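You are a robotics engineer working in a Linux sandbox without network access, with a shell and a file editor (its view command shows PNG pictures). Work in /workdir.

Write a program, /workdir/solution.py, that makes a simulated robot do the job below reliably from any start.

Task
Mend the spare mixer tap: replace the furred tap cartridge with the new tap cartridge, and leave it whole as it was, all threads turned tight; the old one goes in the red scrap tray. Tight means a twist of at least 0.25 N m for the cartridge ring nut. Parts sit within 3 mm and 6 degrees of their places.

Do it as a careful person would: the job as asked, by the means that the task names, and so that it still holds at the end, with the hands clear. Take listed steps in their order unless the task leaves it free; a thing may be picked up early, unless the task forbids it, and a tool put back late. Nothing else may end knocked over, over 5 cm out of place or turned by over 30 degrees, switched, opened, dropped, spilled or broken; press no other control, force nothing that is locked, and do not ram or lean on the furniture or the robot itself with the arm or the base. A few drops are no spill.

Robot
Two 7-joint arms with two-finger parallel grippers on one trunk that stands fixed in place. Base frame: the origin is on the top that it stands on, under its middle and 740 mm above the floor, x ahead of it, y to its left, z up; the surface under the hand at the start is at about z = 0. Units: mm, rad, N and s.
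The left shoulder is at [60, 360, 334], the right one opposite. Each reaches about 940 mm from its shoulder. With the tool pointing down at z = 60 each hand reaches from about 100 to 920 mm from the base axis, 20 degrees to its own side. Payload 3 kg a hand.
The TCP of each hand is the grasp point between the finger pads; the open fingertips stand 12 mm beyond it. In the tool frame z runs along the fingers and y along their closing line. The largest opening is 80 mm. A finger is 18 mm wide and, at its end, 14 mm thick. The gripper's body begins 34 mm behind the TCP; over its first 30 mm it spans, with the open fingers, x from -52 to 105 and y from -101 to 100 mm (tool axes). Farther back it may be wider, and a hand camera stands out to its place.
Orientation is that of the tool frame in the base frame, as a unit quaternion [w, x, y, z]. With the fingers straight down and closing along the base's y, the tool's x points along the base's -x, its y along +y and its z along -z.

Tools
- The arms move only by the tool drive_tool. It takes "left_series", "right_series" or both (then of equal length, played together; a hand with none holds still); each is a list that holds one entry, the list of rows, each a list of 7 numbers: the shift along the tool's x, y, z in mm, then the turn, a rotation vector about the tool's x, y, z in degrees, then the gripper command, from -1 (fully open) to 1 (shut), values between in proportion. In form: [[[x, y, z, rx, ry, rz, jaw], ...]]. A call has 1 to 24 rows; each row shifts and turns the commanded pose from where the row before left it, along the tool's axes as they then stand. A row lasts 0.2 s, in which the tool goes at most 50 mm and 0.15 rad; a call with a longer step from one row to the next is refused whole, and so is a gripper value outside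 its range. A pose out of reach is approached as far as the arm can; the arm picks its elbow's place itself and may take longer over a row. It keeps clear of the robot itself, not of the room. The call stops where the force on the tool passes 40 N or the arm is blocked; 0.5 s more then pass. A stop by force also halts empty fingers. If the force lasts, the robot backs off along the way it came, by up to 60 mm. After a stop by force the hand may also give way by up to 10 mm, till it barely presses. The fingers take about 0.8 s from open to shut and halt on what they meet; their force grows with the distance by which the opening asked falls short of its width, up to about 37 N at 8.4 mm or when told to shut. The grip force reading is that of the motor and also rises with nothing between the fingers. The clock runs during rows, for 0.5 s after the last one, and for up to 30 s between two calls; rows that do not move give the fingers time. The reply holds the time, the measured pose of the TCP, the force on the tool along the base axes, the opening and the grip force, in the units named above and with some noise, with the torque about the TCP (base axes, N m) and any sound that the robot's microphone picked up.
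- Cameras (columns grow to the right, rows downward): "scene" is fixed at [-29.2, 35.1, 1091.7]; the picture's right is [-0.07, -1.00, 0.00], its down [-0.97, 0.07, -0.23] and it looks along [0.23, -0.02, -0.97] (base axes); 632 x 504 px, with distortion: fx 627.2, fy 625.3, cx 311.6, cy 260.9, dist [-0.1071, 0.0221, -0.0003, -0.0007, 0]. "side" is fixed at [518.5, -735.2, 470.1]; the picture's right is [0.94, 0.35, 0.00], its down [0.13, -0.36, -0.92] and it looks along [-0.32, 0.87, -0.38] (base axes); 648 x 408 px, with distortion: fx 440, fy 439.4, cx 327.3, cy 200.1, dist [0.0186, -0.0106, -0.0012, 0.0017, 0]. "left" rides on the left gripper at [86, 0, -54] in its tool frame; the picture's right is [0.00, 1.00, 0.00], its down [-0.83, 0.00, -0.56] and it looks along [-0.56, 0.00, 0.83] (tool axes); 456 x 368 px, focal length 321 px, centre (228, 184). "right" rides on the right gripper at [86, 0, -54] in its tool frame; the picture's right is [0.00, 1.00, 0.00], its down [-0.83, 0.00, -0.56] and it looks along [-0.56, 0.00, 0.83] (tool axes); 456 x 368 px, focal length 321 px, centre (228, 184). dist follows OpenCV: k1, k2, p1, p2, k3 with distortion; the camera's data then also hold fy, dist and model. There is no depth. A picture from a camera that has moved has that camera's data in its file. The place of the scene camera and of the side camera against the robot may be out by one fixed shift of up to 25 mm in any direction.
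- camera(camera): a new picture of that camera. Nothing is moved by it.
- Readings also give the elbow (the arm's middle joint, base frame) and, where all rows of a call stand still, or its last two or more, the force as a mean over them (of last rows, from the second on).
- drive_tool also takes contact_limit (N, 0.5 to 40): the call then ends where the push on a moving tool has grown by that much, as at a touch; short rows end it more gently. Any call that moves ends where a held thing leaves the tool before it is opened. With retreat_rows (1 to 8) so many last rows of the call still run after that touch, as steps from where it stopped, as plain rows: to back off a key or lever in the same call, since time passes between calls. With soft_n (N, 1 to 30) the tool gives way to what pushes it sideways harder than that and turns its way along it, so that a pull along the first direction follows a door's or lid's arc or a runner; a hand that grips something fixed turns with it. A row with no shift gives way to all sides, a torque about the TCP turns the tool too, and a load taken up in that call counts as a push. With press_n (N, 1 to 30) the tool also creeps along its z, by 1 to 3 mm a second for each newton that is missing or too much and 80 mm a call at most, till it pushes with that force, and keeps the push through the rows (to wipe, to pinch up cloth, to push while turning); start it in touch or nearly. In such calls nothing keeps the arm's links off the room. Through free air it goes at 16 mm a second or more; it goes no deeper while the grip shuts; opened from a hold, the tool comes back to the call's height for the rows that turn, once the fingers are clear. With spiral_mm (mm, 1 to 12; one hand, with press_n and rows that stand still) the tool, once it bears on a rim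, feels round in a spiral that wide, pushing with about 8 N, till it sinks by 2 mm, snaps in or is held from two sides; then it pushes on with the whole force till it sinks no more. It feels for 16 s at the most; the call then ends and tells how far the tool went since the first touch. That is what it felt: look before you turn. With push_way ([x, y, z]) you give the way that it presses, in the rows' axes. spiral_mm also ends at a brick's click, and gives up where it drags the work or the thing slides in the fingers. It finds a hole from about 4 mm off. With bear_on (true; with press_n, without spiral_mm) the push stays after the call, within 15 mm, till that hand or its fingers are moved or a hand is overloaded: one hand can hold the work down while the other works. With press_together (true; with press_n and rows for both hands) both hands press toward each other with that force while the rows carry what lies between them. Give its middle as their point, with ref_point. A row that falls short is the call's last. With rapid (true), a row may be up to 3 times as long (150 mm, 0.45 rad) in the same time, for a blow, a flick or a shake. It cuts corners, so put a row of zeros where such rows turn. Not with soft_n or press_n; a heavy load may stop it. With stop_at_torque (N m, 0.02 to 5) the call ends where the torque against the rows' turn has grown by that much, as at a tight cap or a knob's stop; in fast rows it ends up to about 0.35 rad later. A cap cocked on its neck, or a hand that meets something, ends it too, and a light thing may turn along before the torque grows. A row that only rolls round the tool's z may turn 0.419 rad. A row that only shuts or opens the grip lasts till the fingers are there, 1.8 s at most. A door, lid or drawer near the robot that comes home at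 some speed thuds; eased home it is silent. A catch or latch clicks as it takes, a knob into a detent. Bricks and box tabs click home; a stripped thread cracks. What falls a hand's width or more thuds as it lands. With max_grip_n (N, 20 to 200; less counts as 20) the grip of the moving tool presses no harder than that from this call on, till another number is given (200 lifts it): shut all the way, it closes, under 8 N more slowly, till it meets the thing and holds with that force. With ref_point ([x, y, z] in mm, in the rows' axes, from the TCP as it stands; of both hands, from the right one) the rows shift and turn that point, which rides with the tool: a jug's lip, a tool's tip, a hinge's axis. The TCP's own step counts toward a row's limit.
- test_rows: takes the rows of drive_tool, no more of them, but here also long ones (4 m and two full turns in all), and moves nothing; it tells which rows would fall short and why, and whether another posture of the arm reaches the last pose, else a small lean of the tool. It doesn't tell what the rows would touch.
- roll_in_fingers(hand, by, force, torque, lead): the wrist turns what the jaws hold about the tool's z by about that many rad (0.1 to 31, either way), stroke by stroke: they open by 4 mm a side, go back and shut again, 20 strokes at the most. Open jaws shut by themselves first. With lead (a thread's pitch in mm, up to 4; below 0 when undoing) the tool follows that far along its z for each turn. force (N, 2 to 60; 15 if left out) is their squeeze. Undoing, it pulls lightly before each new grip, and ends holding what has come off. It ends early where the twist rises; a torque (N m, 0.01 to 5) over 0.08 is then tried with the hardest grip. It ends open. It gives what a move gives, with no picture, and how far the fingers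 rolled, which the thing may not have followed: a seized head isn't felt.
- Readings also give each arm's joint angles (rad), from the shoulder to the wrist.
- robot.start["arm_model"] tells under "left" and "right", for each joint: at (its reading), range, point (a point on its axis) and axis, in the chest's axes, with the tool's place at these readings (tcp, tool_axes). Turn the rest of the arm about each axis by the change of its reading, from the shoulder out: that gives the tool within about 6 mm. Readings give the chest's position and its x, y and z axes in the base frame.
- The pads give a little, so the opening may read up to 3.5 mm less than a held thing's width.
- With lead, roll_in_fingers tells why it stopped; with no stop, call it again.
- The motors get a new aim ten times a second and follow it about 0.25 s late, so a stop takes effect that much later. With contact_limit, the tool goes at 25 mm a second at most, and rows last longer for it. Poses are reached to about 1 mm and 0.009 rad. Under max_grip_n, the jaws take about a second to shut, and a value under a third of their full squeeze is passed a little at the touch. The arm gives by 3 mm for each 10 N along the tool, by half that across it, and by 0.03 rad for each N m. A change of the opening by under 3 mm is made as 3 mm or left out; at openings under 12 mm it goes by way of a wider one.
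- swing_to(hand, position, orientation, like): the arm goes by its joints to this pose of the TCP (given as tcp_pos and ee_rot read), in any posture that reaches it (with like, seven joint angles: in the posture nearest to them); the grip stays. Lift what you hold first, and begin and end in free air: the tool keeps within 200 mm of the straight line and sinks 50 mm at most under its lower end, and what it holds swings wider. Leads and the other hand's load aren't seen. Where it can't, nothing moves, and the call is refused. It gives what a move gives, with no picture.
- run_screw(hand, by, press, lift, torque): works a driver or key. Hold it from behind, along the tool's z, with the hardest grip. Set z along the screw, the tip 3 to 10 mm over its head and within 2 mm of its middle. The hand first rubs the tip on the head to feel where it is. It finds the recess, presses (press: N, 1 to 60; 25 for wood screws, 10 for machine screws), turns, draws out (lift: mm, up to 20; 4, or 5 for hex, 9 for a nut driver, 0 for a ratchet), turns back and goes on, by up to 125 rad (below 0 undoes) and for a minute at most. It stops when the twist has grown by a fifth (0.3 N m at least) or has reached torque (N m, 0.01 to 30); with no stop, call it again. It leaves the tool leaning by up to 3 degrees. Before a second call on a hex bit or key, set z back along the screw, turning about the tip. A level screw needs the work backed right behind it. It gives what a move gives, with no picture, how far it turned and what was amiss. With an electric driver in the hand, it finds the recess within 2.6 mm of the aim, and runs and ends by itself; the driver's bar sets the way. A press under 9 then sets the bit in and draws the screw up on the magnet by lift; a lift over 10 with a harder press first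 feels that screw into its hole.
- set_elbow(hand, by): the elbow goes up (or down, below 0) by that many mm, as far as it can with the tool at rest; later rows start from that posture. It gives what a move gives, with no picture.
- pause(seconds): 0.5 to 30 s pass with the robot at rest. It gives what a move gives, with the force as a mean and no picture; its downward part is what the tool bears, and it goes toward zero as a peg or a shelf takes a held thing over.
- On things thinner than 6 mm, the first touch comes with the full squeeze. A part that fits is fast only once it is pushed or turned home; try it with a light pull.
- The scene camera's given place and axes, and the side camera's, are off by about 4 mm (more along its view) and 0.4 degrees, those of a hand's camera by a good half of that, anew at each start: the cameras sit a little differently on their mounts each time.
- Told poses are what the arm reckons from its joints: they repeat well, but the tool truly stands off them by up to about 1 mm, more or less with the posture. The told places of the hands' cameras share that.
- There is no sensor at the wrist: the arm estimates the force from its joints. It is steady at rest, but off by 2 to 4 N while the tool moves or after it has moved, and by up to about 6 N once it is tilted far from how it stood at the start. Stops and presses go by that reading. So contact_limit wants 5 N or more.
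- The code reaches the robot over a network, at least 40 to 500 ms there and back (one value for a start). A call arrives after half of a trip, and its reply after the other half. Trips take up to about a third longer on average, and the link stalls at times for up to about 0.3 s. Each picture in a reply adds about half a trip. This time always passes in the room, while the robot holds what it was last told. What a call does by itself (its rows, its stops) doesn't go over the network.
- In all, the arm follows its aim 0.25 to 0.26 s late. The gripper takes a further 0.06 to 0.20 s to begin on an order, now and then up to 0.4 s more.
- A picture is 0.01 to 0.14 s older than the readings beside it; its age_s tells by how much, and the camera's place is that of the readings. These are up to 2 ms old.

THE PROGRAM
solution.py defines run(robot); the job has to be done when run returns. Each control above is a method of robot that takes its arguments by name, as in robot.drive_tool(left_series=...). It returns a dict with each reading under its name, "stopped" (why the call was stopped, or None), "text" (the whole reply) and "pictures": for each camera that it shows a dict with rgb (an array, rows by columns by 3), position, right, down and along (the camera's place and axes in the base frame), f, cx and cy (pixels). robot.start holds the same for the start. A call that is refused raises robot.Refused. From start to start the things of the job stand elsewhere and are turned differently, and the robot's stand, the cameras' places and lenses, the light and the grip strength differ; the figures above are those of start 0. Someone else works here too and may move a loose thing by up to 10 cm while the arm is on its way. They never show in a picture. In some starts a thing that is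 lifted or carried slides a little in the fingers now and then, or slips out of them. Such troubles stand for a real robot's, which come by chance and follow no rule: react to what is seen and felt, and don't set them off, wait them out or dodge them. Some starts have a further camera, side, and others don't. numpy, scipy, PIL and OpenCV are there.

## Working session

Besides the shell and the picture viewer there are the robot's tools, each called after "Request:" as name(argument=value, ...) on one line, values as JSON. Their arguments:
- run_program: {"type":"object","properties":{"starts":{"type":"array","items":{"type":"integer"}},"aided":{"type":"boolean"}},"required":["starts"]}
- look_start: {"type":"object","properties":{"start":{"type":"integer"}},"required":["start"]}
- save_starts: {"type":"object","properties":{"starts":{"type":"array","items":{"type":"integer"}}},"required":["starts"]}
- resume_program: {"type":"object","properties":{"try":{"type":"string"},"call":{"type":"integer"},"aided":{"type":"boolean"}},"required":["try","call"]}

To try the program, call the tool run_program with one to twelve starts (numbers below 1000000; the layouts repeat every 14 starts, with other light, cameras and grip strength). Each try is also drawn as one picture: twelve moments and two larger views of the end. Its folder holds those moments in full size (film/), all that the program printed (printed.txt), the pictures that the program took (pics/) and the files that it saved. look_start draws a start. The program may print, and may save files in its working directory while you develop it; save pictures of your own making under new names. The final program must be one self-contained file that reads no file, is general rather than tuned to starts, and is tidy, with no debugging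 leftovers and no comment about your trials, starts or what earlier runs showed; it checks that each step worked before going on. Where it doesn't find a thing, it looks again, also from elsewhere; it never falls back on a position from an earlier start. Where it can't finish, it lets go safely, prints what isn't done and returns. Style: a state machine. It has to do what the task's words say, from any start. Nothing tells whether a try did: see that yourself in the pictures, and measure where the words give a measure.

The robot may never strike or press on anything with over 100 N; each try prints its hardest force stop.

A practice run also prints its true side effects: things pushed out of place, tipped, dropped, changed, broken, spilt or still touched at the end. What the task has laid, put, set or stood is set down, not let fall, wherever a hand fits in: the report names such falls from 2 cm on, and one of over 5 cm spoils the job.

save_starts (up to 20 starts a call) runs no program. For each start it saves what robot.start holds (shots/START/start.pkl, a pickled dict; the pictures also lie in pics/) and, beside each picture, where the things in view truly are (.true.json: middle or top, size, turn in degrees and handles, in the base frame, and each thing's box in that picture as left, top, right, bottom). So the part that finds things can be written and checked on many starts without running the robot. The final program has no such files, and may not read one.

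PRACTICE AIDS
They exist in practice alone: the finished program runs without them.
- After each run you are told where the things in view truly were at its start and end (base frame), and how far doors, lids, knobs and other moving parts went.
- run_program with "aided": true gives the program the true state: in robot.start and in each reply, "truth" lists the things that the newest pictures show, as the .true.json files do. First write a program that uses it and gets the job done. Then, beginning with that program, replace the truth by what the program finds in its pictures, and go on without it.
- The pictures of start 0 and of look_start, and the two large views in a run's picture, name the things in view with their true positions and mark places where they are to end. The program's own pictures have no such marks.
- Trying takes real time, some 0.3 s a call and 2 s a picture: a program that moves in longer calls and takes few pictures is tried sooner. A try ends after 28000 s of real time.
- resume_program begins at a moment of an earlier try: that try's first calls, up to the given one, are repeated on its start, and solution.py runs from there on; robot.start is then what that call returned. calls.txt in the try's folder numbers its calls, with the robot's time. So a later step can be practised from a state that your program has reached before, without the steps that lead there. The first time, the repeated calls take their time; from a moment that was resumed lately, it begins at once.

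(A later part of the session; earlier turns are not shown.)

Request:
run_program(starts=[360,361,362,363,364,365,366,367,368,369,370,371])

```text
start 360: the program ran to its end; ended at 688 s after 379 calls; force stops 0; side effects: none; picture: runs/108_start360/film.png
truly, at the start (base frame, mm): new tap cartridge middle [190.0, 71.0, 34.0], turned 102.0 degrees; cartridge ring nut middle [260.0, 240.0, 96.0], turned 180.0 degrees; mixer lever middle [260.0, 274.0, 129.0], turned 180.0 degrees; scrap dish top [255.0, -260.0, 4.0], turned -90.0 degrees; leaflet middle [551.0, 40.0, 133.0], turned -93.0 degrees; hobby tool box lid middle [684.0, 590.0, 167.0], turned to -0.0 degrees (shut 0.0, open 105.0)
truly, at the end (base frame, mm): cartridge ring nut middle [260.0, 240.0, 96.0], turned -140.0 degrees; mixer lever middle [260.0, 274.0, 129.0], turned 180.0 degrees; furred tap cartridge middle [235.0, -263.0, 38.0], turned 147.0 degrees; scrap dish top [255.0, -260.0, 4.0], turned -90.0 degrees
truly, parts that move: hobby tool box lid turns from 0 (shut) to 105 (open) degrees: -0 at the start, -0 to -0 on the way, -0 at the end; fourth socket switch turns from -7 (shut) to 7 (open) degrees: 7 at the start, 7 to 7 on the way, 7 at the end; third socket switch turns from -7 (shut) to 7 (open) degrees: -7 at the start, -7 to -7 on the way, -7 at the end
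park: the part has slipped
recover: the right arm was stopped: stopped in row 1 (right hand): the held thing left the tool; the commanded pose is now the measured one
Looking for the ring nut.
fetch: the part has slipped
Looking for the new cartridge.
The tap has its new cartridge, and the old one is in the scrap tray.

start 361: the program ran to its end; ended at 535 s after 342 calls; force stops 0; side effects: none; picture: runs/108_start361/film.png
truly, at the start (base frame, mm): new tap cartridge middle [280.0, 215.0, 34.0], turned -126.0 degrees; cartridge ring nut middle [354.0, 339.0, 96.0], turned 135.0 degrees; mixer lever middle [377.0, 363.0, 129.0], turned 135.0 degrees; scrap dish top [158.0, 157.0, 4.0], turned -112.0 degrees; leaflet middle [417.0, 32.0, 133.0], turned -151.0 degrees
truly, at the end (base frame, mm): new tap cartridge middle [354.0, 340.0, 95.0], turned -81.0 degrees; cartridge ring nut middle [354.0, 339.0, 96.0], turned -106.0 degrees; mixer lever middle [377.0, 364.0, 130.0], turned 136.0 degrees; furred tap cartridge middle [159.0, 172.0, 38.0], turned 64.0 degrees; scrap dish top [158.0, 157.0, 4.0], turned -112.0 degrees; third socket switch middle [356.0, -434.0, 287.0], turned to -7.0 degrees (shut -7.0, open 7.0); fourth socket switch middle [335.0, -455.0, 287.0], turned to 7.0 degrees (shut -7.0, open 7.0); leaflet middle [417.0, 32.0, 133.0], turned -151.0 degrees
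truly, parts that move: third socket switch turns from -7 (shut) to 7 (open) degrees: -7 at the start, -7 to -7 on the way, -7 at the end; fourth socket switch turns from -7 (shut) to 7 (open) degrees: 7 at the start, 7 to 7 on the way, 7 at the end; hobby tool box lid turns from 0 (shut) to 105 (open) degrees: -0 at the start, -0 to -0 on the way, -0 at the end
The tap has its new cartridge, and the old one is in the scrap tray.

start 362: the program ran to its end; ended at 796 s after 498 calls; force stops 0; side effects: none; picture: runs/108_start362/film.png
truly, at the start (base frame, mm): new tap cartridge middle [206.0, 60.0, 34.0], turned -70.0 degrees; cartridge ring nut middle [210.0, 290.0, 96.0], turned -180.0 degrees; mixer lever middle [210.0, 324.0, 129.0], turned -180.0 degrees; scrap dish top [205.0, -210.0, 4.0], turned -90.0 degrees; leaflet middle [552.0, 187.0, 133.0], turned -91.0 degrees; hobby tool box lid middle [634.0, 640.0, 167.0], turned to -0.0 degrees (shut 0.0, open 105.0); fourth socket switch middle [759.0, -285.0, 287.0], turned to 7.0 degrees (shut -7.0, open 7.0)
truly, at the end (base frame, mm): new tap cartridge middle [210.0, 290.0, 95.0], turned -23.0 degrees; cartridge ring nut middle [210.0, 290.0, 97.0], turned -133.0 degrees; mixer lever middle [210.0, 324.0, 130.0], turned 180.0 degrees; furred tap cartridge middle [208.0, -204.0, 21.0], turned 138.0 degrees; scrap dish top [207.0, -211.0, 4.0], turned -90.0 degrees; fourth socket switch middle [759.0, -285.0, 287.0], turned to 7.0 degrees (shut -7.0, open 7.0); third socket switch middle [759.0, -255.0, 287.0], turned to -7.0 degrees (shut -7.0, open 7.0)
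truly, parts that move: hobby tool box lid turns from 0 (shut) to 105 (open) degrees: -0 at the start, -0 to -0 on the way, -0 at the end; fourth socket switch turns from -7 (shut) to 7 (open) degrees: 7 at the start, 7 to 7 on the way, 7 at the end; third socket switch turns from -7 (shut) to 7 (open) degrees: -7 at the start, -7 to -7 on the way, -7 at the end
park: the part has slipped
Looking for the lever.
scrap: the part has slipped
Looking for the old cartridge.
Looking for the old cartridge.
mount: the part has slipped
Looking for the new cartridge.
The tap has its new cartridge, and the old one is in the scrap tray.

start 363: the program ran to its end; ended at 674 s after 359 calls; force stops 0; side effects: none; picture: runs/108_start363/film.png
truly, at the start (base frame, mm): new tap cartridge middle [131.0, 57.0, 34.0], turned -92.0 degrees; cartridge ring nut middle [210.0, 240.0, 96.0], turned 180.0 degrees; mixer lever middle [210.0, 274.0, 129.0], turned 180.0 degrees; scrap dish top [205.0, -260.0, 4.0], turned -90.0 degrees; leaflet middle [552.0, 52.0, 133.0], turned -94.0 degrees; hobby tool box lid middle [634.0, 590.0, 167.0], turned to -0.0 degrees (shut 0.0, open 105.0)
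truly, at the end (base frame, mm): new tap cartridge middle [210.0, 240.0, 95.0], turned 147.0 degrees; cartridge ring nut middle [210.0, 240.0, 96.0], turned -160.0 degrees; mixer lever middle [209.0, 274.0, 129.0], turned -179.0 degrees; furred tap cartridge middle [186.0, -267.0, 38.0], turned 82.0 degrees; scrap dish top [205.0, -260.0, 4.0], turned -90.0 degrees
truly, parts that move: hobby tool box lid turns from 0 (shut) to 105 (open) degrees: -0 at the start, -0 to -0 on the way, -0 at the end
The tap has its new cartridge, and the old one is in the scrap tray.

start 364: the program ran to its end; ended at 561 s after 339 calls; force stops 0; side effects: none; picture: runs/108_start364/film.png
truly, at the start (base frame, mm): new tap cartridge middle [171.0, -5.0, 34.0], turned -99.0 degrees; cartridge ring nut middle [260.0, 240.0, 96.0], turned 180.0 degrees; mixer lever middle [260.0, 274.0, 129.0], turned 180.0 degrees; scrap dish top [255.0, -260.0, 4.0], turned -90.0 degrees; leaflet middle [572.0, 45.0, 133.0], turned -94.0 degrees; hobby tool box lid middle [684.0, 590.0, 167.0], turned to -0.0 degrees (shut 0.0, open 105.0)
truly, at the end (base frame, mm): new tap cartridge middle [260.0, 240.0, 95.0], turned 172.0 degrees; cartridge ring nut middle [260.0, 240.0, 96.0], turned -76.0 degrees; mixer lever middle [260.0, 274.0, 129.0], turned -180.0 degrees; furred tap cartridge middle [245.0, -266.0, 38.0], turned 133.0 degrees; scrap dish top [255.0, -260.0, 4.0], turned -90.0 degrees; fourth socket switch middle [808.0, -335.0, 287.0], turned to 7.0 degrees (shut -7.0, open 7.0)
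truly, parts that move: hobby tool box lid turns from 0 (shut) to 105 (open) degrees: -0 at the start, -0 to -0 on the way, -0 at the end; fourth socket switch turns from -7 (shut) to 7 (open) degrees: 7 at the start, 7 to 7 on the way, 7 at the end; third socket switch turns from -7 (shut) to 7 (open) degrees: -7 at the start, -7 to -7 on the way, -7 at the end
The tap has its new cartridge, and the old one is in the scrap tray.

start 365: the program ran to its end; ended at 721 s after 471 calls; force stops 1, the hardest at 137 N; side effects: none; picture: runs/108_start365/film.png
truly, at the start (base frame, mm): new tap cartridge middle [250.0, 476.0, 34.0], turned -90.0 degrees; cartridge ring nut middle [354.0, 339.0, 96.0], turned 135.0 degrees; mixer lever middle [377.0, 363.0, 129.0], turned 135.0 degrees; scrap dish top [162.0, 190.0, 4.0], turned 37.0 degrees; leaflet middle [380.0, 26.0, 133.0], turned -134.0 degrees
truly, at the end (base frame, mm): new tap cartridge middle [353.0, 339.0, 95.0], turned -146.0 degrees; cartridge ring nut middle [354.0, 339.0, 96.0], turned -56.0 degrees; mixer lever middle [377.0, 364.0, 129.0], turned 136.0 degrees; furred tap cartridge middle [167.0, 210.0, 38.0], turned 39.0 degrees; scrap dish top [162.0, 190.0, 4.0], turned 37.0 degrees; leaflet middle [380.0, 26.0, 133.0], turned -134.0 degrees; third socket switch middle [356.0, -434.0, 287.0], turned to -7.0 degrees (shut -7.0, open 7.0); fourth socket switch middle [335.0, -455.0, 287.0], turned to 7.0 degrees (shut -7.0, open 7.0)
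truly, parts that move: third socket switch turns from -7 (shut) to 7 (open) degrees: -7 at the start, -7 to -7 on the way, -7 at the end; fourth socket switch turns from -7 (shut) to 7 (open) degrees: 7 at the start, 7 to 7 on the way, 7 at the end; hobby tool box lid turns from 0 (shut) to 105 (open) degrees: -0 at the start, -0 to -0 on the way, -0 at the end
mount: the part has slipped
Looking for the new cartridge.
Looking for the new cartridge.
Looking for the ring nut.
The tap has its new cartridge, and the old one is in the scrap tray.

start 366: the program ran to its end; ended at 641 s after 431 calls; force stops 0; side effects: none; picture: runs/108_start366/film.png
truly, at the start (base frame, mm): new tap cartridge middle [336.0, 303.0, 34.0], turned -82.0 degrees; cartridge ring nut middle [210.0, 290.0, 96.0], turned -180.0 degrees; mixer lever middle [210.0, 324.0, 129.0], turned -180.0 degrees; scrap dish top [205.0, -210.0, 4.0], turned -90.0 degrees; leaflet middle [547.0, 103.0, 133.0], turned -82.0 degrees; third socket switch middle [759.0, -255.0, 287.0], turned to -7.0 degrees (shut -7.0, open 7.0); fourth socket switch middle [759.0, -285.0, 287.0], turned to 7.0 degrees (shut -7.0, open 7.0); hobby tool box lid middle [634.0, 640.0, 167.0], turned to -0.0 degrees (shut 0.0, open 105.0)
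truly, at the end (base frame, mm): new tap cartridge middle [209.0, 290.0, 95.0], turned -174.0 degrees; cartridge ring nut middle [210.0, 290.0, 97.0], turned -137.0 degrees; mixer lever middle [210.0, 324.0, 129.0], turned -179.0 degrees; furred tap cartridge middle [193.0, -223.0, 38.0], turned 116.0 degrees; scrap dish top [205.0, -210.0, 4.0], turned -90.0 degrees; fourth socket switch middle [759.0, -285.0, 287.0], turned to 7.0 degrees (shut -7.0, open 7.0); third socket switch middle [759.0, -255.0, 287.0], turned to -7.0 degrees (shut -7.0, open 7.0)
truly, parts that move: third socket switch turns from -7 (shut) to 7 (open) degrees: -7 at the start, -7 to -7 on the way, -7 at the end; fourth socket switch turns from -7 (shut) to 7 (open) degrees: 7 at the start, 7 to 7 on the way, 7 at the end; hobby tool box lid turns from 0 (shut) to 105 (open) degrees: -0 at the start, -0 to -0 on the way, -0 at the end
The tap has its new cartridge, and the old one is in the scrap tray.

start 367: the program ran to its end; ended at 761 s after 456 calls; force stops 0; side effects: none; picture: runs/108_start367/film.png
truly, at the start (base frame, mm): new tap cartridge middle [148.0, 132.0, 34.0], turned -26.0 degrees; cartridge ring nut middle [210.0, 290.0, 96.0], turned 180.0 degrees; mixer lever middle [210.0, 324.0, 129.0], turned 180.0 degrees; scrap dish top [205.0, -210.0, 4.0], turned -90.0 degrees; leaflet middle [515.0, 194.0, 133.0], turned -78.0 degrees; hobby tool box lid middle [634.0, 640.0, 167.0], turned to -0.0 degrees (shut 0.0, open 105.0); hobby tool box middle [635.0, 640.0, 62.0], turned -90.0 degrees
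truly, at the end (base frame, mm): new tap cartridge middle [210.0, 289.0, 95.0], turned 20.0 degrees; cartridge ring nut middle [210.0, 290.0, 97.0], turned -135.0 degrees; mixer lever middle [210.0, 324.0, 129.0], turned -179.0 degrees; furred tap cartridge middle [192.0, -224.0, 38.0], turned 119.0 degrees; scrap dish top [205.0, -210.0, 4.0], turned -90.0 degrees; fourth socket switch middle [758.0, -285.0, 287.0], turned to 7.0 degrees (shut -7.0, open 7.0); third socket switch middle [758.0, -255.0, 287.0], turned to -7.0 degrees (shut -7.0, open 7.0)
truly, parts that move: hobby tool box lid turns from 0 (shut) to 105 (open) degrees: -0 at the start, -0 to -0 on the way, -0 at the end; third socket switch turns from -7 (shut) to 7 (open) degrees: -7 at the start, -7 to -7 on the way, -7 at the end; fourth socket switch turns from -7 (shut) to 7 (open) degrees: 7 at the start, 7 to 7 on the way, 7 at the end
Looking for the lever.
The tap has its new cartridge, and the old one is in the scrap tray.

start 368: the program ran to its end; ended at 757 s after 482 calls; force stops 0; side effects: none; picture: runs/108_start368/film.png
truly, at the start (base frame, mm): new tap cartridge middle [216.0, 175.0, 34.0], turned -125.0 degrees; cartridge ring nut middle [210.0, 290.0, 96.0], turned 180.0 degrees; mixer lever middle [210.0, 324.0, 129.0], turned 180.0 degrees; scrap dish top [205.0, -210.0, 4.0], turned -90.0 degrees; leaflet middle [576.0, 159.0, 133.0], turned -79.0 degrees; third socket switch middle [758.0, -255.0, 287.0], turned to -7.0 degrees (shut -7.0, open 7.0); hobby tool box lid middle [634.0, 640.0, 167.0], turned to -0.0 degrees (shut 0.0, open 105.0); fourth socket switch middle [758.0, -285.0, 287.0], turned to 7.0 degrees (shut -7.0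, open 7.0)
truly, at the end (base frame, mm): new tap cartridge middle [210.0, 290.0, 95.0], turned -77.0 degrees; cartridge ring nut middle [210.0, 290.0, 97.0], turned -130.0 degrees; mixer lever middle [209.0, 324.0, 129.0], turned -179.0 degrees; furred tap cartridge middle [197.0, -220.0, 38.0], turned -176.0 degrees; scrap dish top [205.0, -210.0, 4.0], turned -90.0 degrees; fourth socket switch middle [758.0, -285.0, 287.0], turned to 7.0 degrees (shut -7.0, open 7.0); third socket switch middle [758.0, -255.0, 287.0], turned to -7.0 degrees (shut -7.0, open 7.0)
truly, parts that move: third socket switch turns from -7 (shut) to 7 (open) degrees: -7 at the start, -7 to -7 on the way, -7 at the end; hobby tool box lid turns from 0 (shut) to 105 (open) degrees: -0 at the start, -0 to -0 on the way, -0 at the end; fourth socket switch turns from -7 (shut) to 7 (open) degrees: 7 at the start, 7 to 7 on the way, 7 at the end
fetch: the part has slipped
Looking for the old cartridge.
mount: the part has slipped
Looking for the lever.
The tap has its new cartridge, and the old one is in the scrap tray.

start 369: the program ran to its end; ended at 731 s after 383 calls; force stops 0; side effects: none; picture: runs/108_start369/film.png
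truly, at the start (base frame, mm): new tap cartridge middle [127.0, 31.0, 34.0], turned 96.0 degrees; cartridge ring nut middle [260.0, 240.0, 96.0], turned -180.0 degrees; mixer lever middle [260.0, 274.0, 129.0], turned -180.0 degrees; scrap dish top [255.0, -260.0, 4.0], turned -90.0 degrees; leaflet middle [632.0, 128.0, 133.0], turned -105.0 degrees; third socket switch middle [809.0, -305.0, 287.0], turned to -7.0 degrees (shut -7.0, open 7.0); fourth socket switch middle [809.0, -335.0, 287.0], turned to 7.0 degrees (shut -7.0, open 7.0); hobby tool box lid middle [684.0, 590.0, 167.0], turned to -0.0 degrees (shut 0.0, open 105.0)
truly, at the end (base frame, mm): new tap cartridge middle [259.0, 240.0, 95.0], turned 117.0 degrees; cartridge ring nut middle [260.0, 240.0, 96.0], turned -80.0 degrees; mixer lever middle [260.0, 274.0, 129.0], turned 179.0 degrees; furred tap cartridge middle [250.0, -262.0, 38.0], turned 132.0 degrees; scrap dish top [255.0, -260.0, 4.0], turned -90.0 degrees; fourth socket switch middle [809.0, -335.0, 287.0], turned to 7.0 degrees (shut -7.0, open 7.0); third socket switch middle [809.0, -305.0, 287.0], turned to -7.0 degrees (shut -7.0, open 7.0)
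truly, parts that move: third socket switch turns from -7 (shut) to 7 (open) degrees: -7 at the start, -7 to -7 on the way, -7 at the end; fourth socket switch turns from -7 (shut) to 7 (open) degrees: 7 at the start, 7 to 7 on the way, 7 at the end; hobby tool box lid turns from 0 (shut) to 105 (open) degrees: -0 at the start, -0 to -0 on the way, -0 at the end
The tap has its new cartridge, and the old one is in the scrap tray.

start 370: the program ran to its end; ended at 621 s after 366 calls; force stops 0; side effects: none; picture: runs/108_start370/film.png
truly, at the start (base frame, mm): new tap cartridge middle [193.0, -54.0, 34.0], turned -52.0 degrees; cartridge ring nut middle [260.0, 140.0, 96.0], turned -180.0 degrees; mixer lever middle [260.0, 174.0, 129.0], turned -180.0 degrees; scrap dish top [255.0, -360.0, 4.0], turned -90.0 degrees; leaflet middle [564.0, 37.0, 133.0], turned -98.0 degrees; third socket switch middle [809.0, -405.0, 287.0], turned to -7.0 degrees (shut -7.0, open 7.0); hobby tool box lid middle [684.0, 490.0, 167.0], turned to -0.0 degrees (shut 0.0, open 105.0); fourth socket switch middle [809.0, -435.0, 287.0], turned to 7.0 degrees (shut -7.0, open 7.0)
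truly, at the end (base frame, mm): new tap cartridge middle [260.0, 140.0, 95.0], turned -4.0 degrees; cartridge ring nut middle [260.0, 140.0, 97.0], turned -103.0 degrees; mixer lever middle [260.0, 174.0, 129.0], turned 180.0 degrees; furred tap cartridge middle [236.0, -355.0, 38.0], turned 118.0 degrees; scrap dish top [255.0, -360.0, 4.0], turned -90.0 degrees; fourth socket switch middle [809.0, -435.0, 287.0], turned to 7.0 degrees (shut -7.0, open 7.0); third socket switch middle [809.0, -405.0, 287.0], turned to -7.0 degrees (shut -7.0, open 7.0)
truly, parts that move: third socket switch turns from -7 (shut) to 7 (open) degrees: -7 at the start, -7 to -7 on the way, -7 at the end; hobby tool box lid turns from 0 (shut) to 105 (open) degrees: -0 at the start, -0 to -0 on the way, -0 at the end; fourth socket switch turns from -7 (shut) to 7 (open) degrees: 7 at the start, 7 to 7 on the way, 7 at the end
Looking for the lever.
The tap has its new cartridge, and the old one is in the scrap tray.

start 371: the program ran to its end; ended at 659 s after 345 calls; force stops 0; side effects: none; picture: runs/108_start371/film.png
truly, at the start (base frame, mm): new tap cartridge middle [103.0, 79.0, 34.0], turned 28.0 degrees; cartridge ring nut middle [260.0, 140.0, 96.0], turned -180.0 degrees; mixer lever middle [260.0, 174.0, 129.0], turned -180.0 degrees; scrap dish top [255.0, -360.0, 4.0], turned -90.0 degrees; leaflet middle [553.0, -47.0, 133.0], turned -87.0 degrees; hobby tool box lid middle [684.0, 490.0, 167.0], turned to -0.0 degrees (shut 0.0, open 105.0); hobby tool box middle [685.0, 490.0, 62.0], turned -90.0 degrees
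truly, at the end (base frame, mm): new tap cartridge middle [259.0, 140.0, 95.0], turned 87.0 degrees; cartridge ring nut middle [260.0, 140.0, 97.0], turned -60.0 degrees; mixer lever middle [260.0, 174.0, 129.0], turned 180.0 degrees; furred tap cartridge middle [239.0, -356.0, 38.0], turned 101.0 degrees; scrap dish top [255.0, -360.0, 4.0], turned -90.0 degrees; fourth socket switch middle [809.0, -435.0, 287.0], turned to 7.0 degrees (shut -7.0, open 7.0); third socket switch middle [809.0, -405.0, 287.0], turned to -7.0 degrees (shut -7.0, open 7.0)
truly, parts that move: hobby tool box lid turns from 0 (shut) to 105 (open) degrees: -0 at the start, -0 to -0 on the way, -0 at the end; fourth socket switch turns from -7 (shut) to 7 (open) degrees: 7 at the start, 7 to 7 on the way, 7 at the end; third socket switch turns from -7 (shut) to 7 (open) degrees: -7 at the start, -7 to -7 on the way, -7 at the end
The tap has its new cartridge, and the old one is in the scrap tray.
```

```bash
cd /workdir && ls runs/108_start365 runs/108_start365/pics | head -80; cat runs/108_start365/printed.txt; head -5 runs/108_start365/calls.txt | cut -c1-300; grep -n -i "stop" runs/108_start365/calls.txt | cut -c1-300 | head -30
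```

```text
runs/108_start365:
calls.txt
film
film.png
pics
printed.txt
solution.py

runs/108_start365/pics:
000_left.json
000_left.png
000_right.json
000_right.png
000_scene.json
000_scene.png
000_side.json
000_side.png
008_scene.json
008_scene.png
010_left.json
010_left.png
013_left.json
013_left.png
014_scene.json
014_scene.png
018_left.json
018_left.png
024_left.json
024_left.png
028_left.json
028_left.png
033_left.json
033_left.png
036_left.json
036_left.png
040_left.json
040_left.png
041_scene.json
041_scene.png
059_left.json
059_left.png
066_left.json
066_left.png
073_left.json
073_left.png
081_left.json
081_left.png
163_left.json
163_left.png
171_left.json
171_left.png
178_left.json
178_left.png
183_left.json
183_left.png
188_left.json
188_left.png
195_left.json
195_left.png
198_left.json
198_left.png
204_left.json
204_left.png
211_left.json
211_left.png
214_left.json
214_left.png
219_left.json
219_left.png
223_left.json
223_left.png
230_left.json
230_left.png
234_left.json
234_left.png
237_left.json
237_left.png
241_left.json
241_left.png
254_left.json
mount: the part has slipped
Looking for the new cartridge.
Looking for the new cartridge.
Looking for the ring nut.
The tap has its new cartridge, and the old one is in the scrap tray.
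1 1.4 s test_rows
2 3.1 s drive_tool
3 4.3 s swing_to
4 4.4 s test_rows
5 5.7 s drive_tool
```

View /workdir/runs/108_start365/film.png

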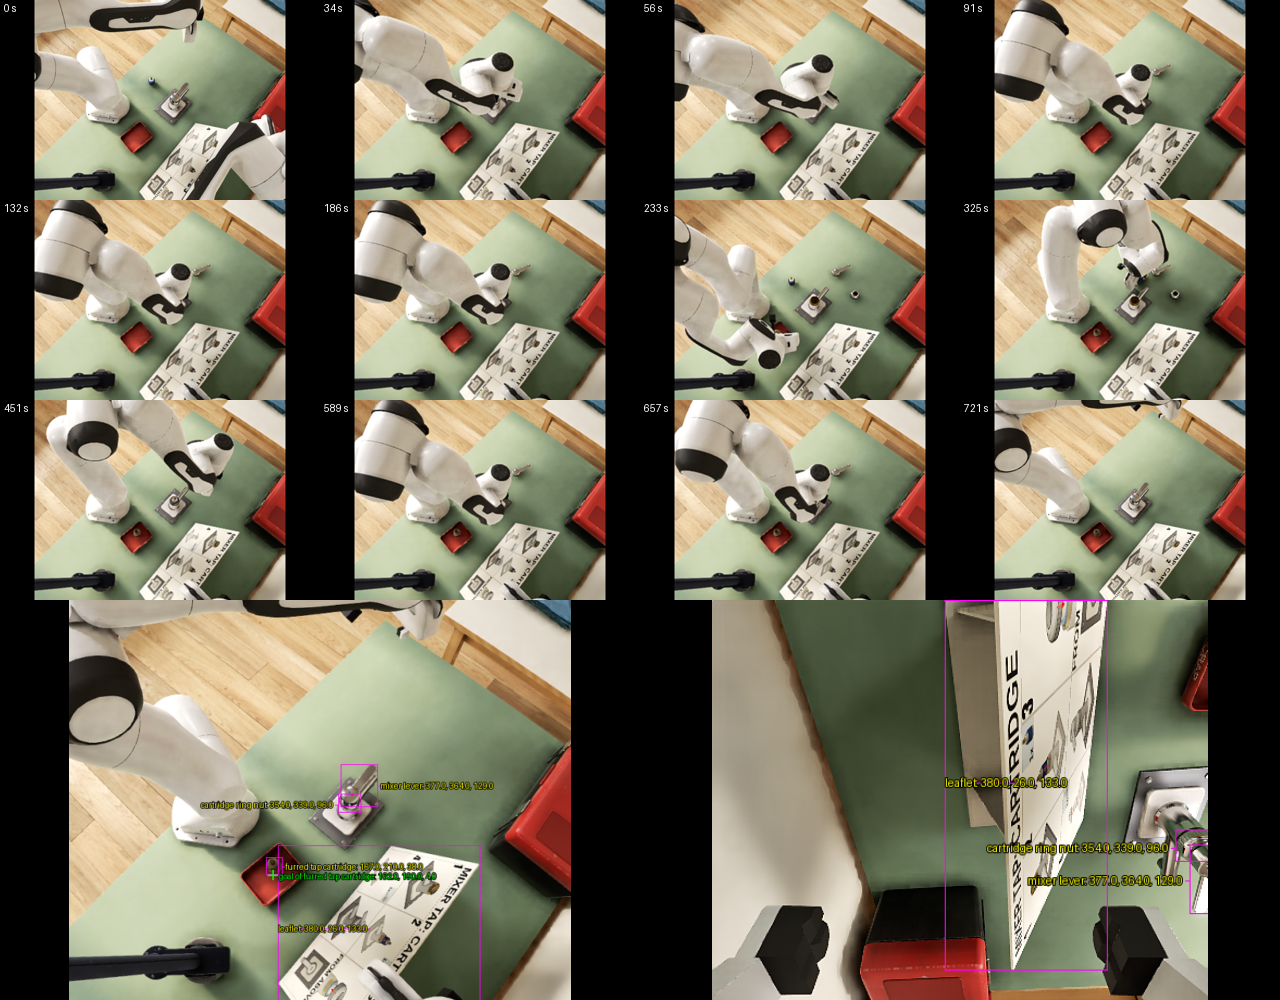

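View /workdir/runs/108_start360/film.png

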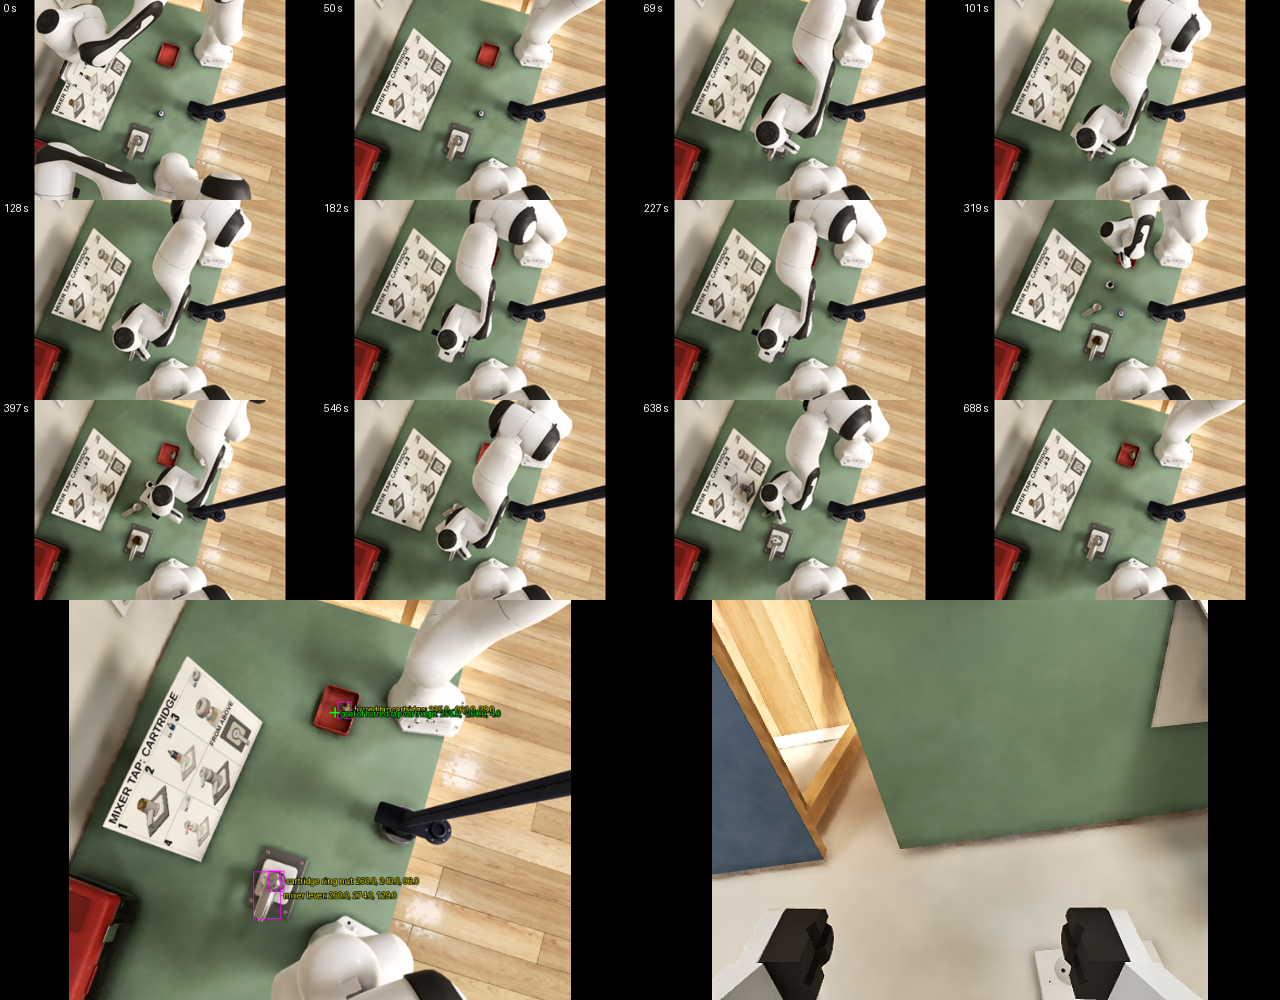

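```bash
cd /workdir && cat dev/src/f_job.py | head -420
```

```text
# --------------------------------------------------------------------------------------- job

HOVER = 65.0            # a grasp is looked at from this far back
HAND_HEIGHT = 105.0     # the least height of an empty hand on its way
CARRY_HEIGHT = 40.0     # how high a part is lifted off the table
SAG = 20.0              # how much lower a part may hang that has slipped
TIGHT_TWIST = 0.5       # N m, twice what the ring nut needs
PITCHES = (0, -12, -25, -35, -50, 12, 22, 30, 36)                         # of the grasps worth trying
LAST_RESORTS = ((62, []), (80, []), (80, ["margin"]), (80, ["margin", "robot"]))    # openings, and what to disregard
LEVER_TURNS = np.array([0, 12, -12, 24, -24, 180, 168, 192, 156, 204.0])     # of the hand against the handle


class State(Enum):
    SURVEY = auto()         # map the table from above
    LOOK_ROUND = auto()     # look for the tap and the tray with the hands' cameras
    MEASURE_TAP = auto()    # find the tap exactly with the hand's camera
    DECIDE = auto()         # choose the next step from where the parts are
    FETCH = auto()          # take a part up from the table, or pull it off the tap
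    SHIFT = auto()          # get any hold on a part that lies too cramped for a proper one
    UNSCREW = auto()        # undo the ring nut and lift it off
    PARK = auto()           # stand the held part on the table
    SCRAP = auto()          # set the old cartridge down in the tray
    MOUNT = auto()          # put the held part on the tap
    TIGHTEN = auto()        # screw the ring nut tight
    SEARCH = auto()         # look for a part that is not where it was
    RECOVER = auto()        # get clear after a step has gone wrong
    RESCUE = auto()         # put a part that is held askew down in the open
    INSPECT = auto()        # look the finished job over and withdraw
    GIVE_UP = auto()        # let go safely and say what is not done
    DONE = auto()


class Job:
    """The state machine. Each state does one step, checks it, and returns the next state."""

    STEPS, TROUBLES = 160, 14       # it gives up after so many of either

    def __init__(self, robot):
        self.robot, self.room = robot, Room()
        self.arms = [Arm(robot, side, self.room) for side in ("left", "right")]
        self.worker = self.scrapper = None  # the arms that are to work on the tap and to go to the tray
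        self.arm = None                     # the arm that is in use
        self.tap = self.tray = None
        self.overheads, self.close_views = [], []
        self.scene_shift = np.zeros(3)      # the error of the scene camera's told place
        self.measured = False
        self.lies = {}                      # the parts that are not in the hand, as last seen
        self.lost = {}                      # the parts to be searched for, with the places where they last were
        self.losses = []                    # each part that was lost, with the place
        self.part = None                    # the part that the present step is about
        self.hold = None                    # how the hand holds it, while it does
        self.screwed = THREAD_TURN          # how far the ring nut is turned on
        self.axis = None                    # where the ring nut's axis is, as seen and then as felt
        self.strokes = None                 # the yaws between which the hand can turn the ring nut
        self.lever_costs = None             # what speaks against each of the LEVER_TURNS on the tap
        self.scrapped, self.fitted = False, []
        self.handovers = 0                  # how often the old cartridge has been left to the other hand

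    def run(self):
        state, troubles = State.SURVEY, 0
        for step in count():
            if state is State.DONE:
                return
            try:
                if state is not State.GIVE_UP and (step > self.STEPS or troubles > self.TROUBLES):
                    raise Stuck("too much has gone wrong")
                state = getattr(self, state.name.lower())()
            except (Trouble, self.robot.Refused) as trouble:
                print(f"{state.name.lower()}: {trouble}")
                state, troubles = State.RECOVER, troubles + 1
            except Exception as reason:
                print(f"Giving up: {reason}.")
                state = State.DONE if state is State.GIVE_UP else State.GIVE_UP

    # The states.

    def survey(self):
        pictures = self.robot.start["pictures"]
        self.overheads = [View(pictures["scene"])]
        self.close_views = [View(pictures[arm.side]) for arm in self.arms]
        self.spot_layout()
        for arm in self.arms[::-1]:
            self.put_away(arm)
        self.overheads.insert(0, self.overhead())
        self.spot_layout()
        self.arm, rest = self.arms[0], self.arms[0].pose
        for twist in (0, 1.6 * self.arm.twist_middle):
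            if self.arm.travel(rest + [0, 0, 0, twist, 0]):
                self.close_views.append(self.arm.look())
        self.spot_layout()
        return State.MEASURE_TAP if self.tap and self.tray else State.LOOK_ROUND

    def look_round(self):
        for x, y in product((230, 480), (230, 0, -230)):
            self.close_views += filter(None, [self.look_at((x, y), 480)])
            self.spot_layout()
            if self.tap and self.tray:
                return State.MEASURE_TAP
        raise Stuck("the tap or the scrap tray is nowhere to be seen")

    def measure_tap(self):
        arm = self.worker = self.scrapper = self.bring_out(self.arms[0])
        self.see_past(arm)
        rough, whole = self.tap.foot, assembly([LEVER, NUT, OLD])
        poses = np.vstack([poses_over(rough, z, np.arange(0, 360, 15.0)) for z in (235, 335)])
        while True:
            pose = arm.reach(poses, arm.cost(poses, 0) + poses[:, 2], 0)
            if pose is None:
                raise Stuck("the tap cannot be made out from close by")
            views = [arm.look()]
            found = fit(whole, search_tap(views[0], rough).lie, views, (5, 5, 3, 0, 0, 5))
            if found.share > 0.3 and pose[2] < LAYERS[-1]:
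                break
            poses = poses[(poses[:, 2] != pose[2]) | (abs(wrap(poses[:, 3] - pose[3])) > 25)]
            self.close_views += views
            self.map_room()
        self.place_tap(found.lie)
        for z, sides in ((225, (0.05, 0.9)), (175, (0.92, 0.5, 0.05))):
            low, high = self.yaw_window(z, 140, 80)
            for side in sides:
                if arm.travel(pose_at(self.tap.foot, z, low + side * (high - low))):
                    arm.raise_elbow()
                    views.append(arm.look())
        tap, arm.mount = calibrate(whole, self.tap, views)
        self.place_tap(tap)

        self.scene_shift = tap.foot - rough
        for view in self.overheads:
            view.origin = view.told_origin + self.scene_shift
        self.overheads.append(self.overhead())
        self.close_views += views
        self.measured, self.axis = True, tap.foot
        self.spot_layout()
        self.strokes = self.yaw_window(NUT.seat + NUT.grip, 120, NUT.width + 16)
        self.lever_costs = self.rate_lever_turns()
        if NEW not in self.lies:
            self.lost[NEW] = tap.foot
        return State.DECIDE

    def decide(self):
        due = next((part for part in (NEW, NUT, LEVER) if part not in self.fitted), None)
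        in_the_way = [part for part in (LEVER, NUT, OLD, NEW) if part not in self.fitted and self.on_tap(part)]
        if self.hold:
            if self.part is OLD:
                return State.SCRAP
            return State.MOUNT if self.part is due and self.scrapped and not in_the_way else State.PARK
        if self.lost:
            self.part = next(iter(self.lost))
            return State.SEARCH
        if due is NUT and in_the_way == [NUT] and self.on_thread():
            return State.TIGHTEN
        self.part = in_the_way[0] if in_the_way else due if self.scrapped else OLD
        if self.part is None:
            return State.INSPECT
        return State.UNSCREW if self.part is NUT and self.on_thread() else State.FETCH

    def fetch(self):
        part, lie = self.part, self.lies[self.part]
        from_tap, grasps = self.on_tap(part), self.grasps(part, lie)
        if not grasps:
            return State.SHIFT
        poses, widths, costs = grasps
        back = max(HOVER, HAND_HEIGHT - lie.at(part.middle)[2])
        opening = min(widths[costs.argmin()] + (26 if from_tap else 34), 80)
        pose = self.reach_by_either(poses, costs + self.rim_costs(poses, opening), back, self.around(part), opening)
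        if pose is None:
            return State.SHIFT
        width, grasp = widths[(poses == pose).all(axis=1)][0], Lie.of_tool(pose).within(lie)

        for distance in (0,) if from_tap else (28, 0):
            if not self.see_again(part, SEEN if distance else SEEN / 2):
                self.arm.retreat(backed_off(pose, back))
                return self.lose(part, lie.at(part.middle))
            tool = grasp.out_of(self.lies[part])
            if apart(tool.foot, pose) > 9 and distance:
                return State.DECIDE
            self.approach(backed_off(pose_of(tool.foot, tool.axes), distance))
        self.close_on(width)
        self.take_up(self.lies[part])
        self.lift()
        return State.DECIDE

    def shift(self):
        part, lie = self.part, self.lies[self.part]
        back = max(HOVER, HAND_HEIGHT - lie.at(part.middle)[2])
        for opening, ignore in () if self.on_tap(part) else LAST_RESORTS:
            poses = self.rough_grasps(part, lie, opening)
            costs = abs(poses[:, 4]) / 3 + poses[:, 2]
            if "robot" in ignore:
                costs = -2 * self.room.clearance(backed_off(poses, 90)[:, :3], 0.0, self.arm)
            costs += self.rim_costs(poses, opening)
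            pose = self.reach_by_either(poses, costs, back, self.around(part) + ignore, opening)
            if pose is not None:
                break
        else:
            print(f"Neither hand can get at what looks like the {part.name}.")
            return self.lose(part, lie.at(part.middle))
        if not self.see_again(part, SEEN / 2) or apart(self.lies[part].at(part.middle), lie.at(part.middle)) > 12:
            return self.lose(part, lie.at(part.middle))
        self.approach(pose)
        self.arm.grip = self.arm.jaws(*np.linspace(opening, 0, 12), 0)
        self.take_up(lie)
        return State.RESCUE if self.arm.grip > 4 else State.RECOVER

    def unscrew(self):
        low, high = self.strokes
        arm = self.grip_nut(low)
        while True:
            self.screwed -= high - low
            self.stroke(high)
            if self.screwed < 240:
                z = arm.measured()[2]
                arm.move(raised(arm.pose, 4.5), rest=3)
                if arm.measured()[2] > z + 3 and arm.force()[2] > -5:
                    break
            if self.screwed < -THREAD_TURN:
                raise Stuck("the ring nut does not come loose")
            self.grip_nut(low, again=True)
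        self.screwed = 0.0
        self.take_up(Lie.standing(self.axis, arm.measured()[2] - NUT.grip))
        self.lift()
        return State.DECIDE

    def park(self):
        arm, part = self.arm, self.part
        poses, costs = self.free_spots()
        pose = arm.reach(raised(poses, CARRY_HEIGHT), costs, 0, onward=-CARRY_HEIGHT - 4)
        if pose is None:
            raise Stuck(f"there is no room for the {part.name}")
        lie = self.touch_down(0.0)
        self.release()
        if lie.tilt > 8 or part.lowest(lie) > 4:
            return self.lose(part, lie.at(part.middle))
        self.note(part, Lie.standing(lie.foot, 0, lie.heading))
        return State.DECIDE if self.see_again(part, SEEN / 2) else self.lose(part, lie.foot)

    def scrap(self):
        arm, height = self.arm, TRAY_RIM + 18
        for leeway in (12, 12, 25, 25):
            poses, costs = self.tray_poses()
            if arm.reach(raised(poses, height - TRAY_FLOOR), costs, 0, onward=TRAY_FLOOR - height) is None:
                return self.hand_over()
            seen = spot_tray_again(arm.look(), self.tray)
            if seen and apart(seen[0], self.tray.foot) < leeway:
                break
            self.place_tray(*(seen or self.find_tray()))
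        else:
            raise Trouble("the scrap tray is not under the hand")
        try:
            arm.move(arm.pose + np.r_[(seen[0] - self.held().at(OLD.halfway))[:2] / 2, 0, 0, 0])
            lie = self.touch_down(TRAY_FLOOR)
        except OutOfReach:
            self.lift()
            return self.hand_over()
        self.release()
        self.scrapped = self.shows_in_tray(arm.look())
        return State.DECIDE if self.scrapped else self.lose(OLD, lie.foot)

    def mount(self):
        arm, part = self.arm, self.part
        entry = MOUTH if part is NEW else STEM_TOP
        home = part.seat + (THREAD_PITCH * THREAD_TURN / 360 if part is NUT else 0)
        if arm is not self.worker or abs(self.hold.upright_pitch) > (27 if part is NEW else 14):
            return State.PARK
        if part is LEVER:
            yaws = [self.tap.heading + arm.measured()[3] - self.held().heading]
        elif part is NUT:
            yaws = self.strokes[1] - np.arange(0, 30, 5.0)
        else:
            yaws = np.arange(0, 360, 15.0)
        poses = np.array([self.hold.pose_for(self.tap.foot, home, yaw) for yaw in yaws])
        costs = arm.cost(raised(poses, -8 * (part is NEW)), 0, self.around(part))
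        if part is NUT:
            costs += self.strokes[1] - yaws
        pose = arm.reach(raised(poses, entry + 20 - home), costs, 0, onward=home - entry - 20)
        if pose is None:
            return State.PARK

        for ahead, aside in ((0, 0), (0, 0), (1.6, 0), (-1.6, 0), (0, 1.6), (0, -1.6)):
            view = arm.look()
            self.see_held(view)
            aim = self.see_tap(view).foot + ahead * level(pose[3]) + aside * level(pose[3] + 90)
            arm.move(self.hold.pose_for(aim, entry + 5, pose[3]), rest=2)
            arm.settle(0.5)
            arm.lower(self.hold.pose_for(aim, home - 1, pose[3]))
            if part is LEVER and self.held().foot[2] > home + 3.5:
                arm.feel_in()
            if self.held().foot[2] < home + 3.5:
                break
            arm.move(raised(arm.pose, entry + 20 - self.held().foot[2]), step=8, rest=1)
        else:
            print(f"The {part.name} does not go on; taking it anew.")
            return State.PARK

        arm.press({NEW: 26, NUT: 7, LEVER: 33}[part], 5)
        self.note(part, Lie.standing(self.tap.foot, home, self.tap.heading))
        self.release()
        for _ in range(2):
            if part is LEVER and not arm.latched:
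                self.press_lever()
        if not self.check_seat(part, home) or part is LEVER and not arm.latched:
            return self.lose(part, self.tap.foot)
        if part is not NUT:
            self.fitted.append(part)
        return State.DECIDE

    def tighten(self):
        low, high = self.strokes
        arm = self.grip_nut(high)
        while self.screwed < THREAD_TURN - 90:
            turn = min(high - low, THREAD_TURN - 70 - self.screwed)
            self.screwed += turn
            if self.stroke(high - turn, stop_at_torque=0.6):
                self.screwed = THREAD_TURN
            self.grip_nut(high, again=True)
        for _ in range(45):     # in short turns, which keep the hand within the yaws that it has room for
            tight = arm.roll(by=0.5, force=60, torque=TIGHT_TWIST, lead=THREAD_PITCH)
            if tight:
                break
            self.grip_nut(high, again=True)
        self.screwed = THREAD_TURN
        self.note(NUT, Lie.standing(self.tap.foot, NUT.seat))
        self.release()
        arm.untwist()
        if not tight or not self.check_seat(NUT, NUT.seat):
            raise Trouble("the ring nut is not tight on its seat")
        self.fitted.append(NUT)
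        return State.DECIDE

    def search(self):
        part = self.part
        self.room.things["unseen"] = [Block(self.tap.foot, 170, 45)]
        for place in self.places_to_search(self.lost[part]):
            view = self.look_at(place, 265)
            if view is None:
                continue
            self.place_tray(*(spot_tray_again(view, self.tray) or (self.tray.foot, self.tray.heading)))
            for guess in self.guesses(part, view, place):
                lie = self.confirm(part, guess, view)
                if lie:
                    del self.lost[part], self.room.things["unseen"]
                    self.note(part, lie)
                    self.map_room()
                    self.scrapped |= part is OLD and self.settled_in_tray(lie)
                    return State.DECIDE
        raise Stuck(f"the {part.name} is nowhere to be found within reach")

    def recover(self):
        arm = self.arm
        if not self.measured:
            for arm in self.arms:
                if arm.reply.get("stopped") and arm.barred:
                    self.note_obstacle(arm.barred[-1], 1000)
                    arm.retreat(arm.home)
            return State.SURVEY
        grip, arm.grip = arm.grip, 0.0
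        arm.grip = opening = arm.jaws(arm.opening)
        if self.hold and opening < 4:
            self.lose(self.part, self.held().at(self.part.middle))
        if self.hold and opening < grip - 3:
            return State.RESCUE
        if not self.hold:
            arm.jaws(max(opening + 16, 40))
            arm.retreat(backed_off(arm.pose, 30), step=8)
            arm.retreat(raised(arm.pose, np.clip(200 - arm.pose[2], 0, 40)), step=8, rest=1)
        else:
            self.lift()
        return State.DECIDE

    def rescue(self):
        arm, lie = self.arm, self.held()
        self.take_up(Lie(lie.foot - SAG * UP, lie.axes))
        self.get_clear()
        places, room = self.free_places()
        poses = arm.pose + (places - point(lie.at(self.part.middle), self.part.lowest(self.held()) - 15)) @ np.eye(3, 5)
        costs = apart(poses, arm.pose) / 12 - np.minimum(room, 100) + 25 * self.losses_at(places, 40)
        if arm.reach(poses, costs + arm.cost(poses, 0), 0) is None:
            raise Stuck(f"there is no room for the {self.part.name}")
        self.lower_and_let_go()
        return self.lose(self.part, arm.pose)

    def inspect(self):
        for arm in self.arms:
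            self.put_away(arm)
        if not self.worker.latched:
            self.fitted.remove(LEVER)
            return State.DECIDE
        if not self.shows_in_tray(self.overhead()):
            view = self.look_at(self.tray.foot, 265)
            if view and not self.shows_in_tray(view):
                self.scrapped = False
                return self.lose(OLD, self.tray.foot)
            self.put_away(self.arm)
        print("The tap has its new cartridge, and the old one is in the scrap tray.")
        return State.DONE

    def give_up(self):
        undone = [f"the {part.name} is not fitted" for part in (NEW, NUT, LEVER) if part not in self.fitted]
        print("Not done:", "; ".join(["the old cartridge is not in the tray"] * (not self.scrapped) + undone))
        for step in (self.park, self.lower_and_let_go, lambda: self.put_away(self.arm)):
            with suppress(Trouble, Stuck, self.robot.Refused):
                if self.arm and (self.hold or step != self.park):
                    step()
        return State.DONE

    # What is where.

    def note(self, part, lie):
        self.lies[part] = lie
        self.room.things[part.name] = [Block(centre, centre[2] + 0.7 * radius, radius) for centre, radius in
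                                       zip(lie.at(part.balls[:, :3]), part.balls[:, 3])]

    def note_obstacle(self, place, height):
        self.room.things.setdefault("obstacles", []).append(Block(place, height, 30))

    def forget(self, part):
        self.lies.pop(part, None)
        self.room.things.pop(part.name, None)

    def lose(self, part, place):
```

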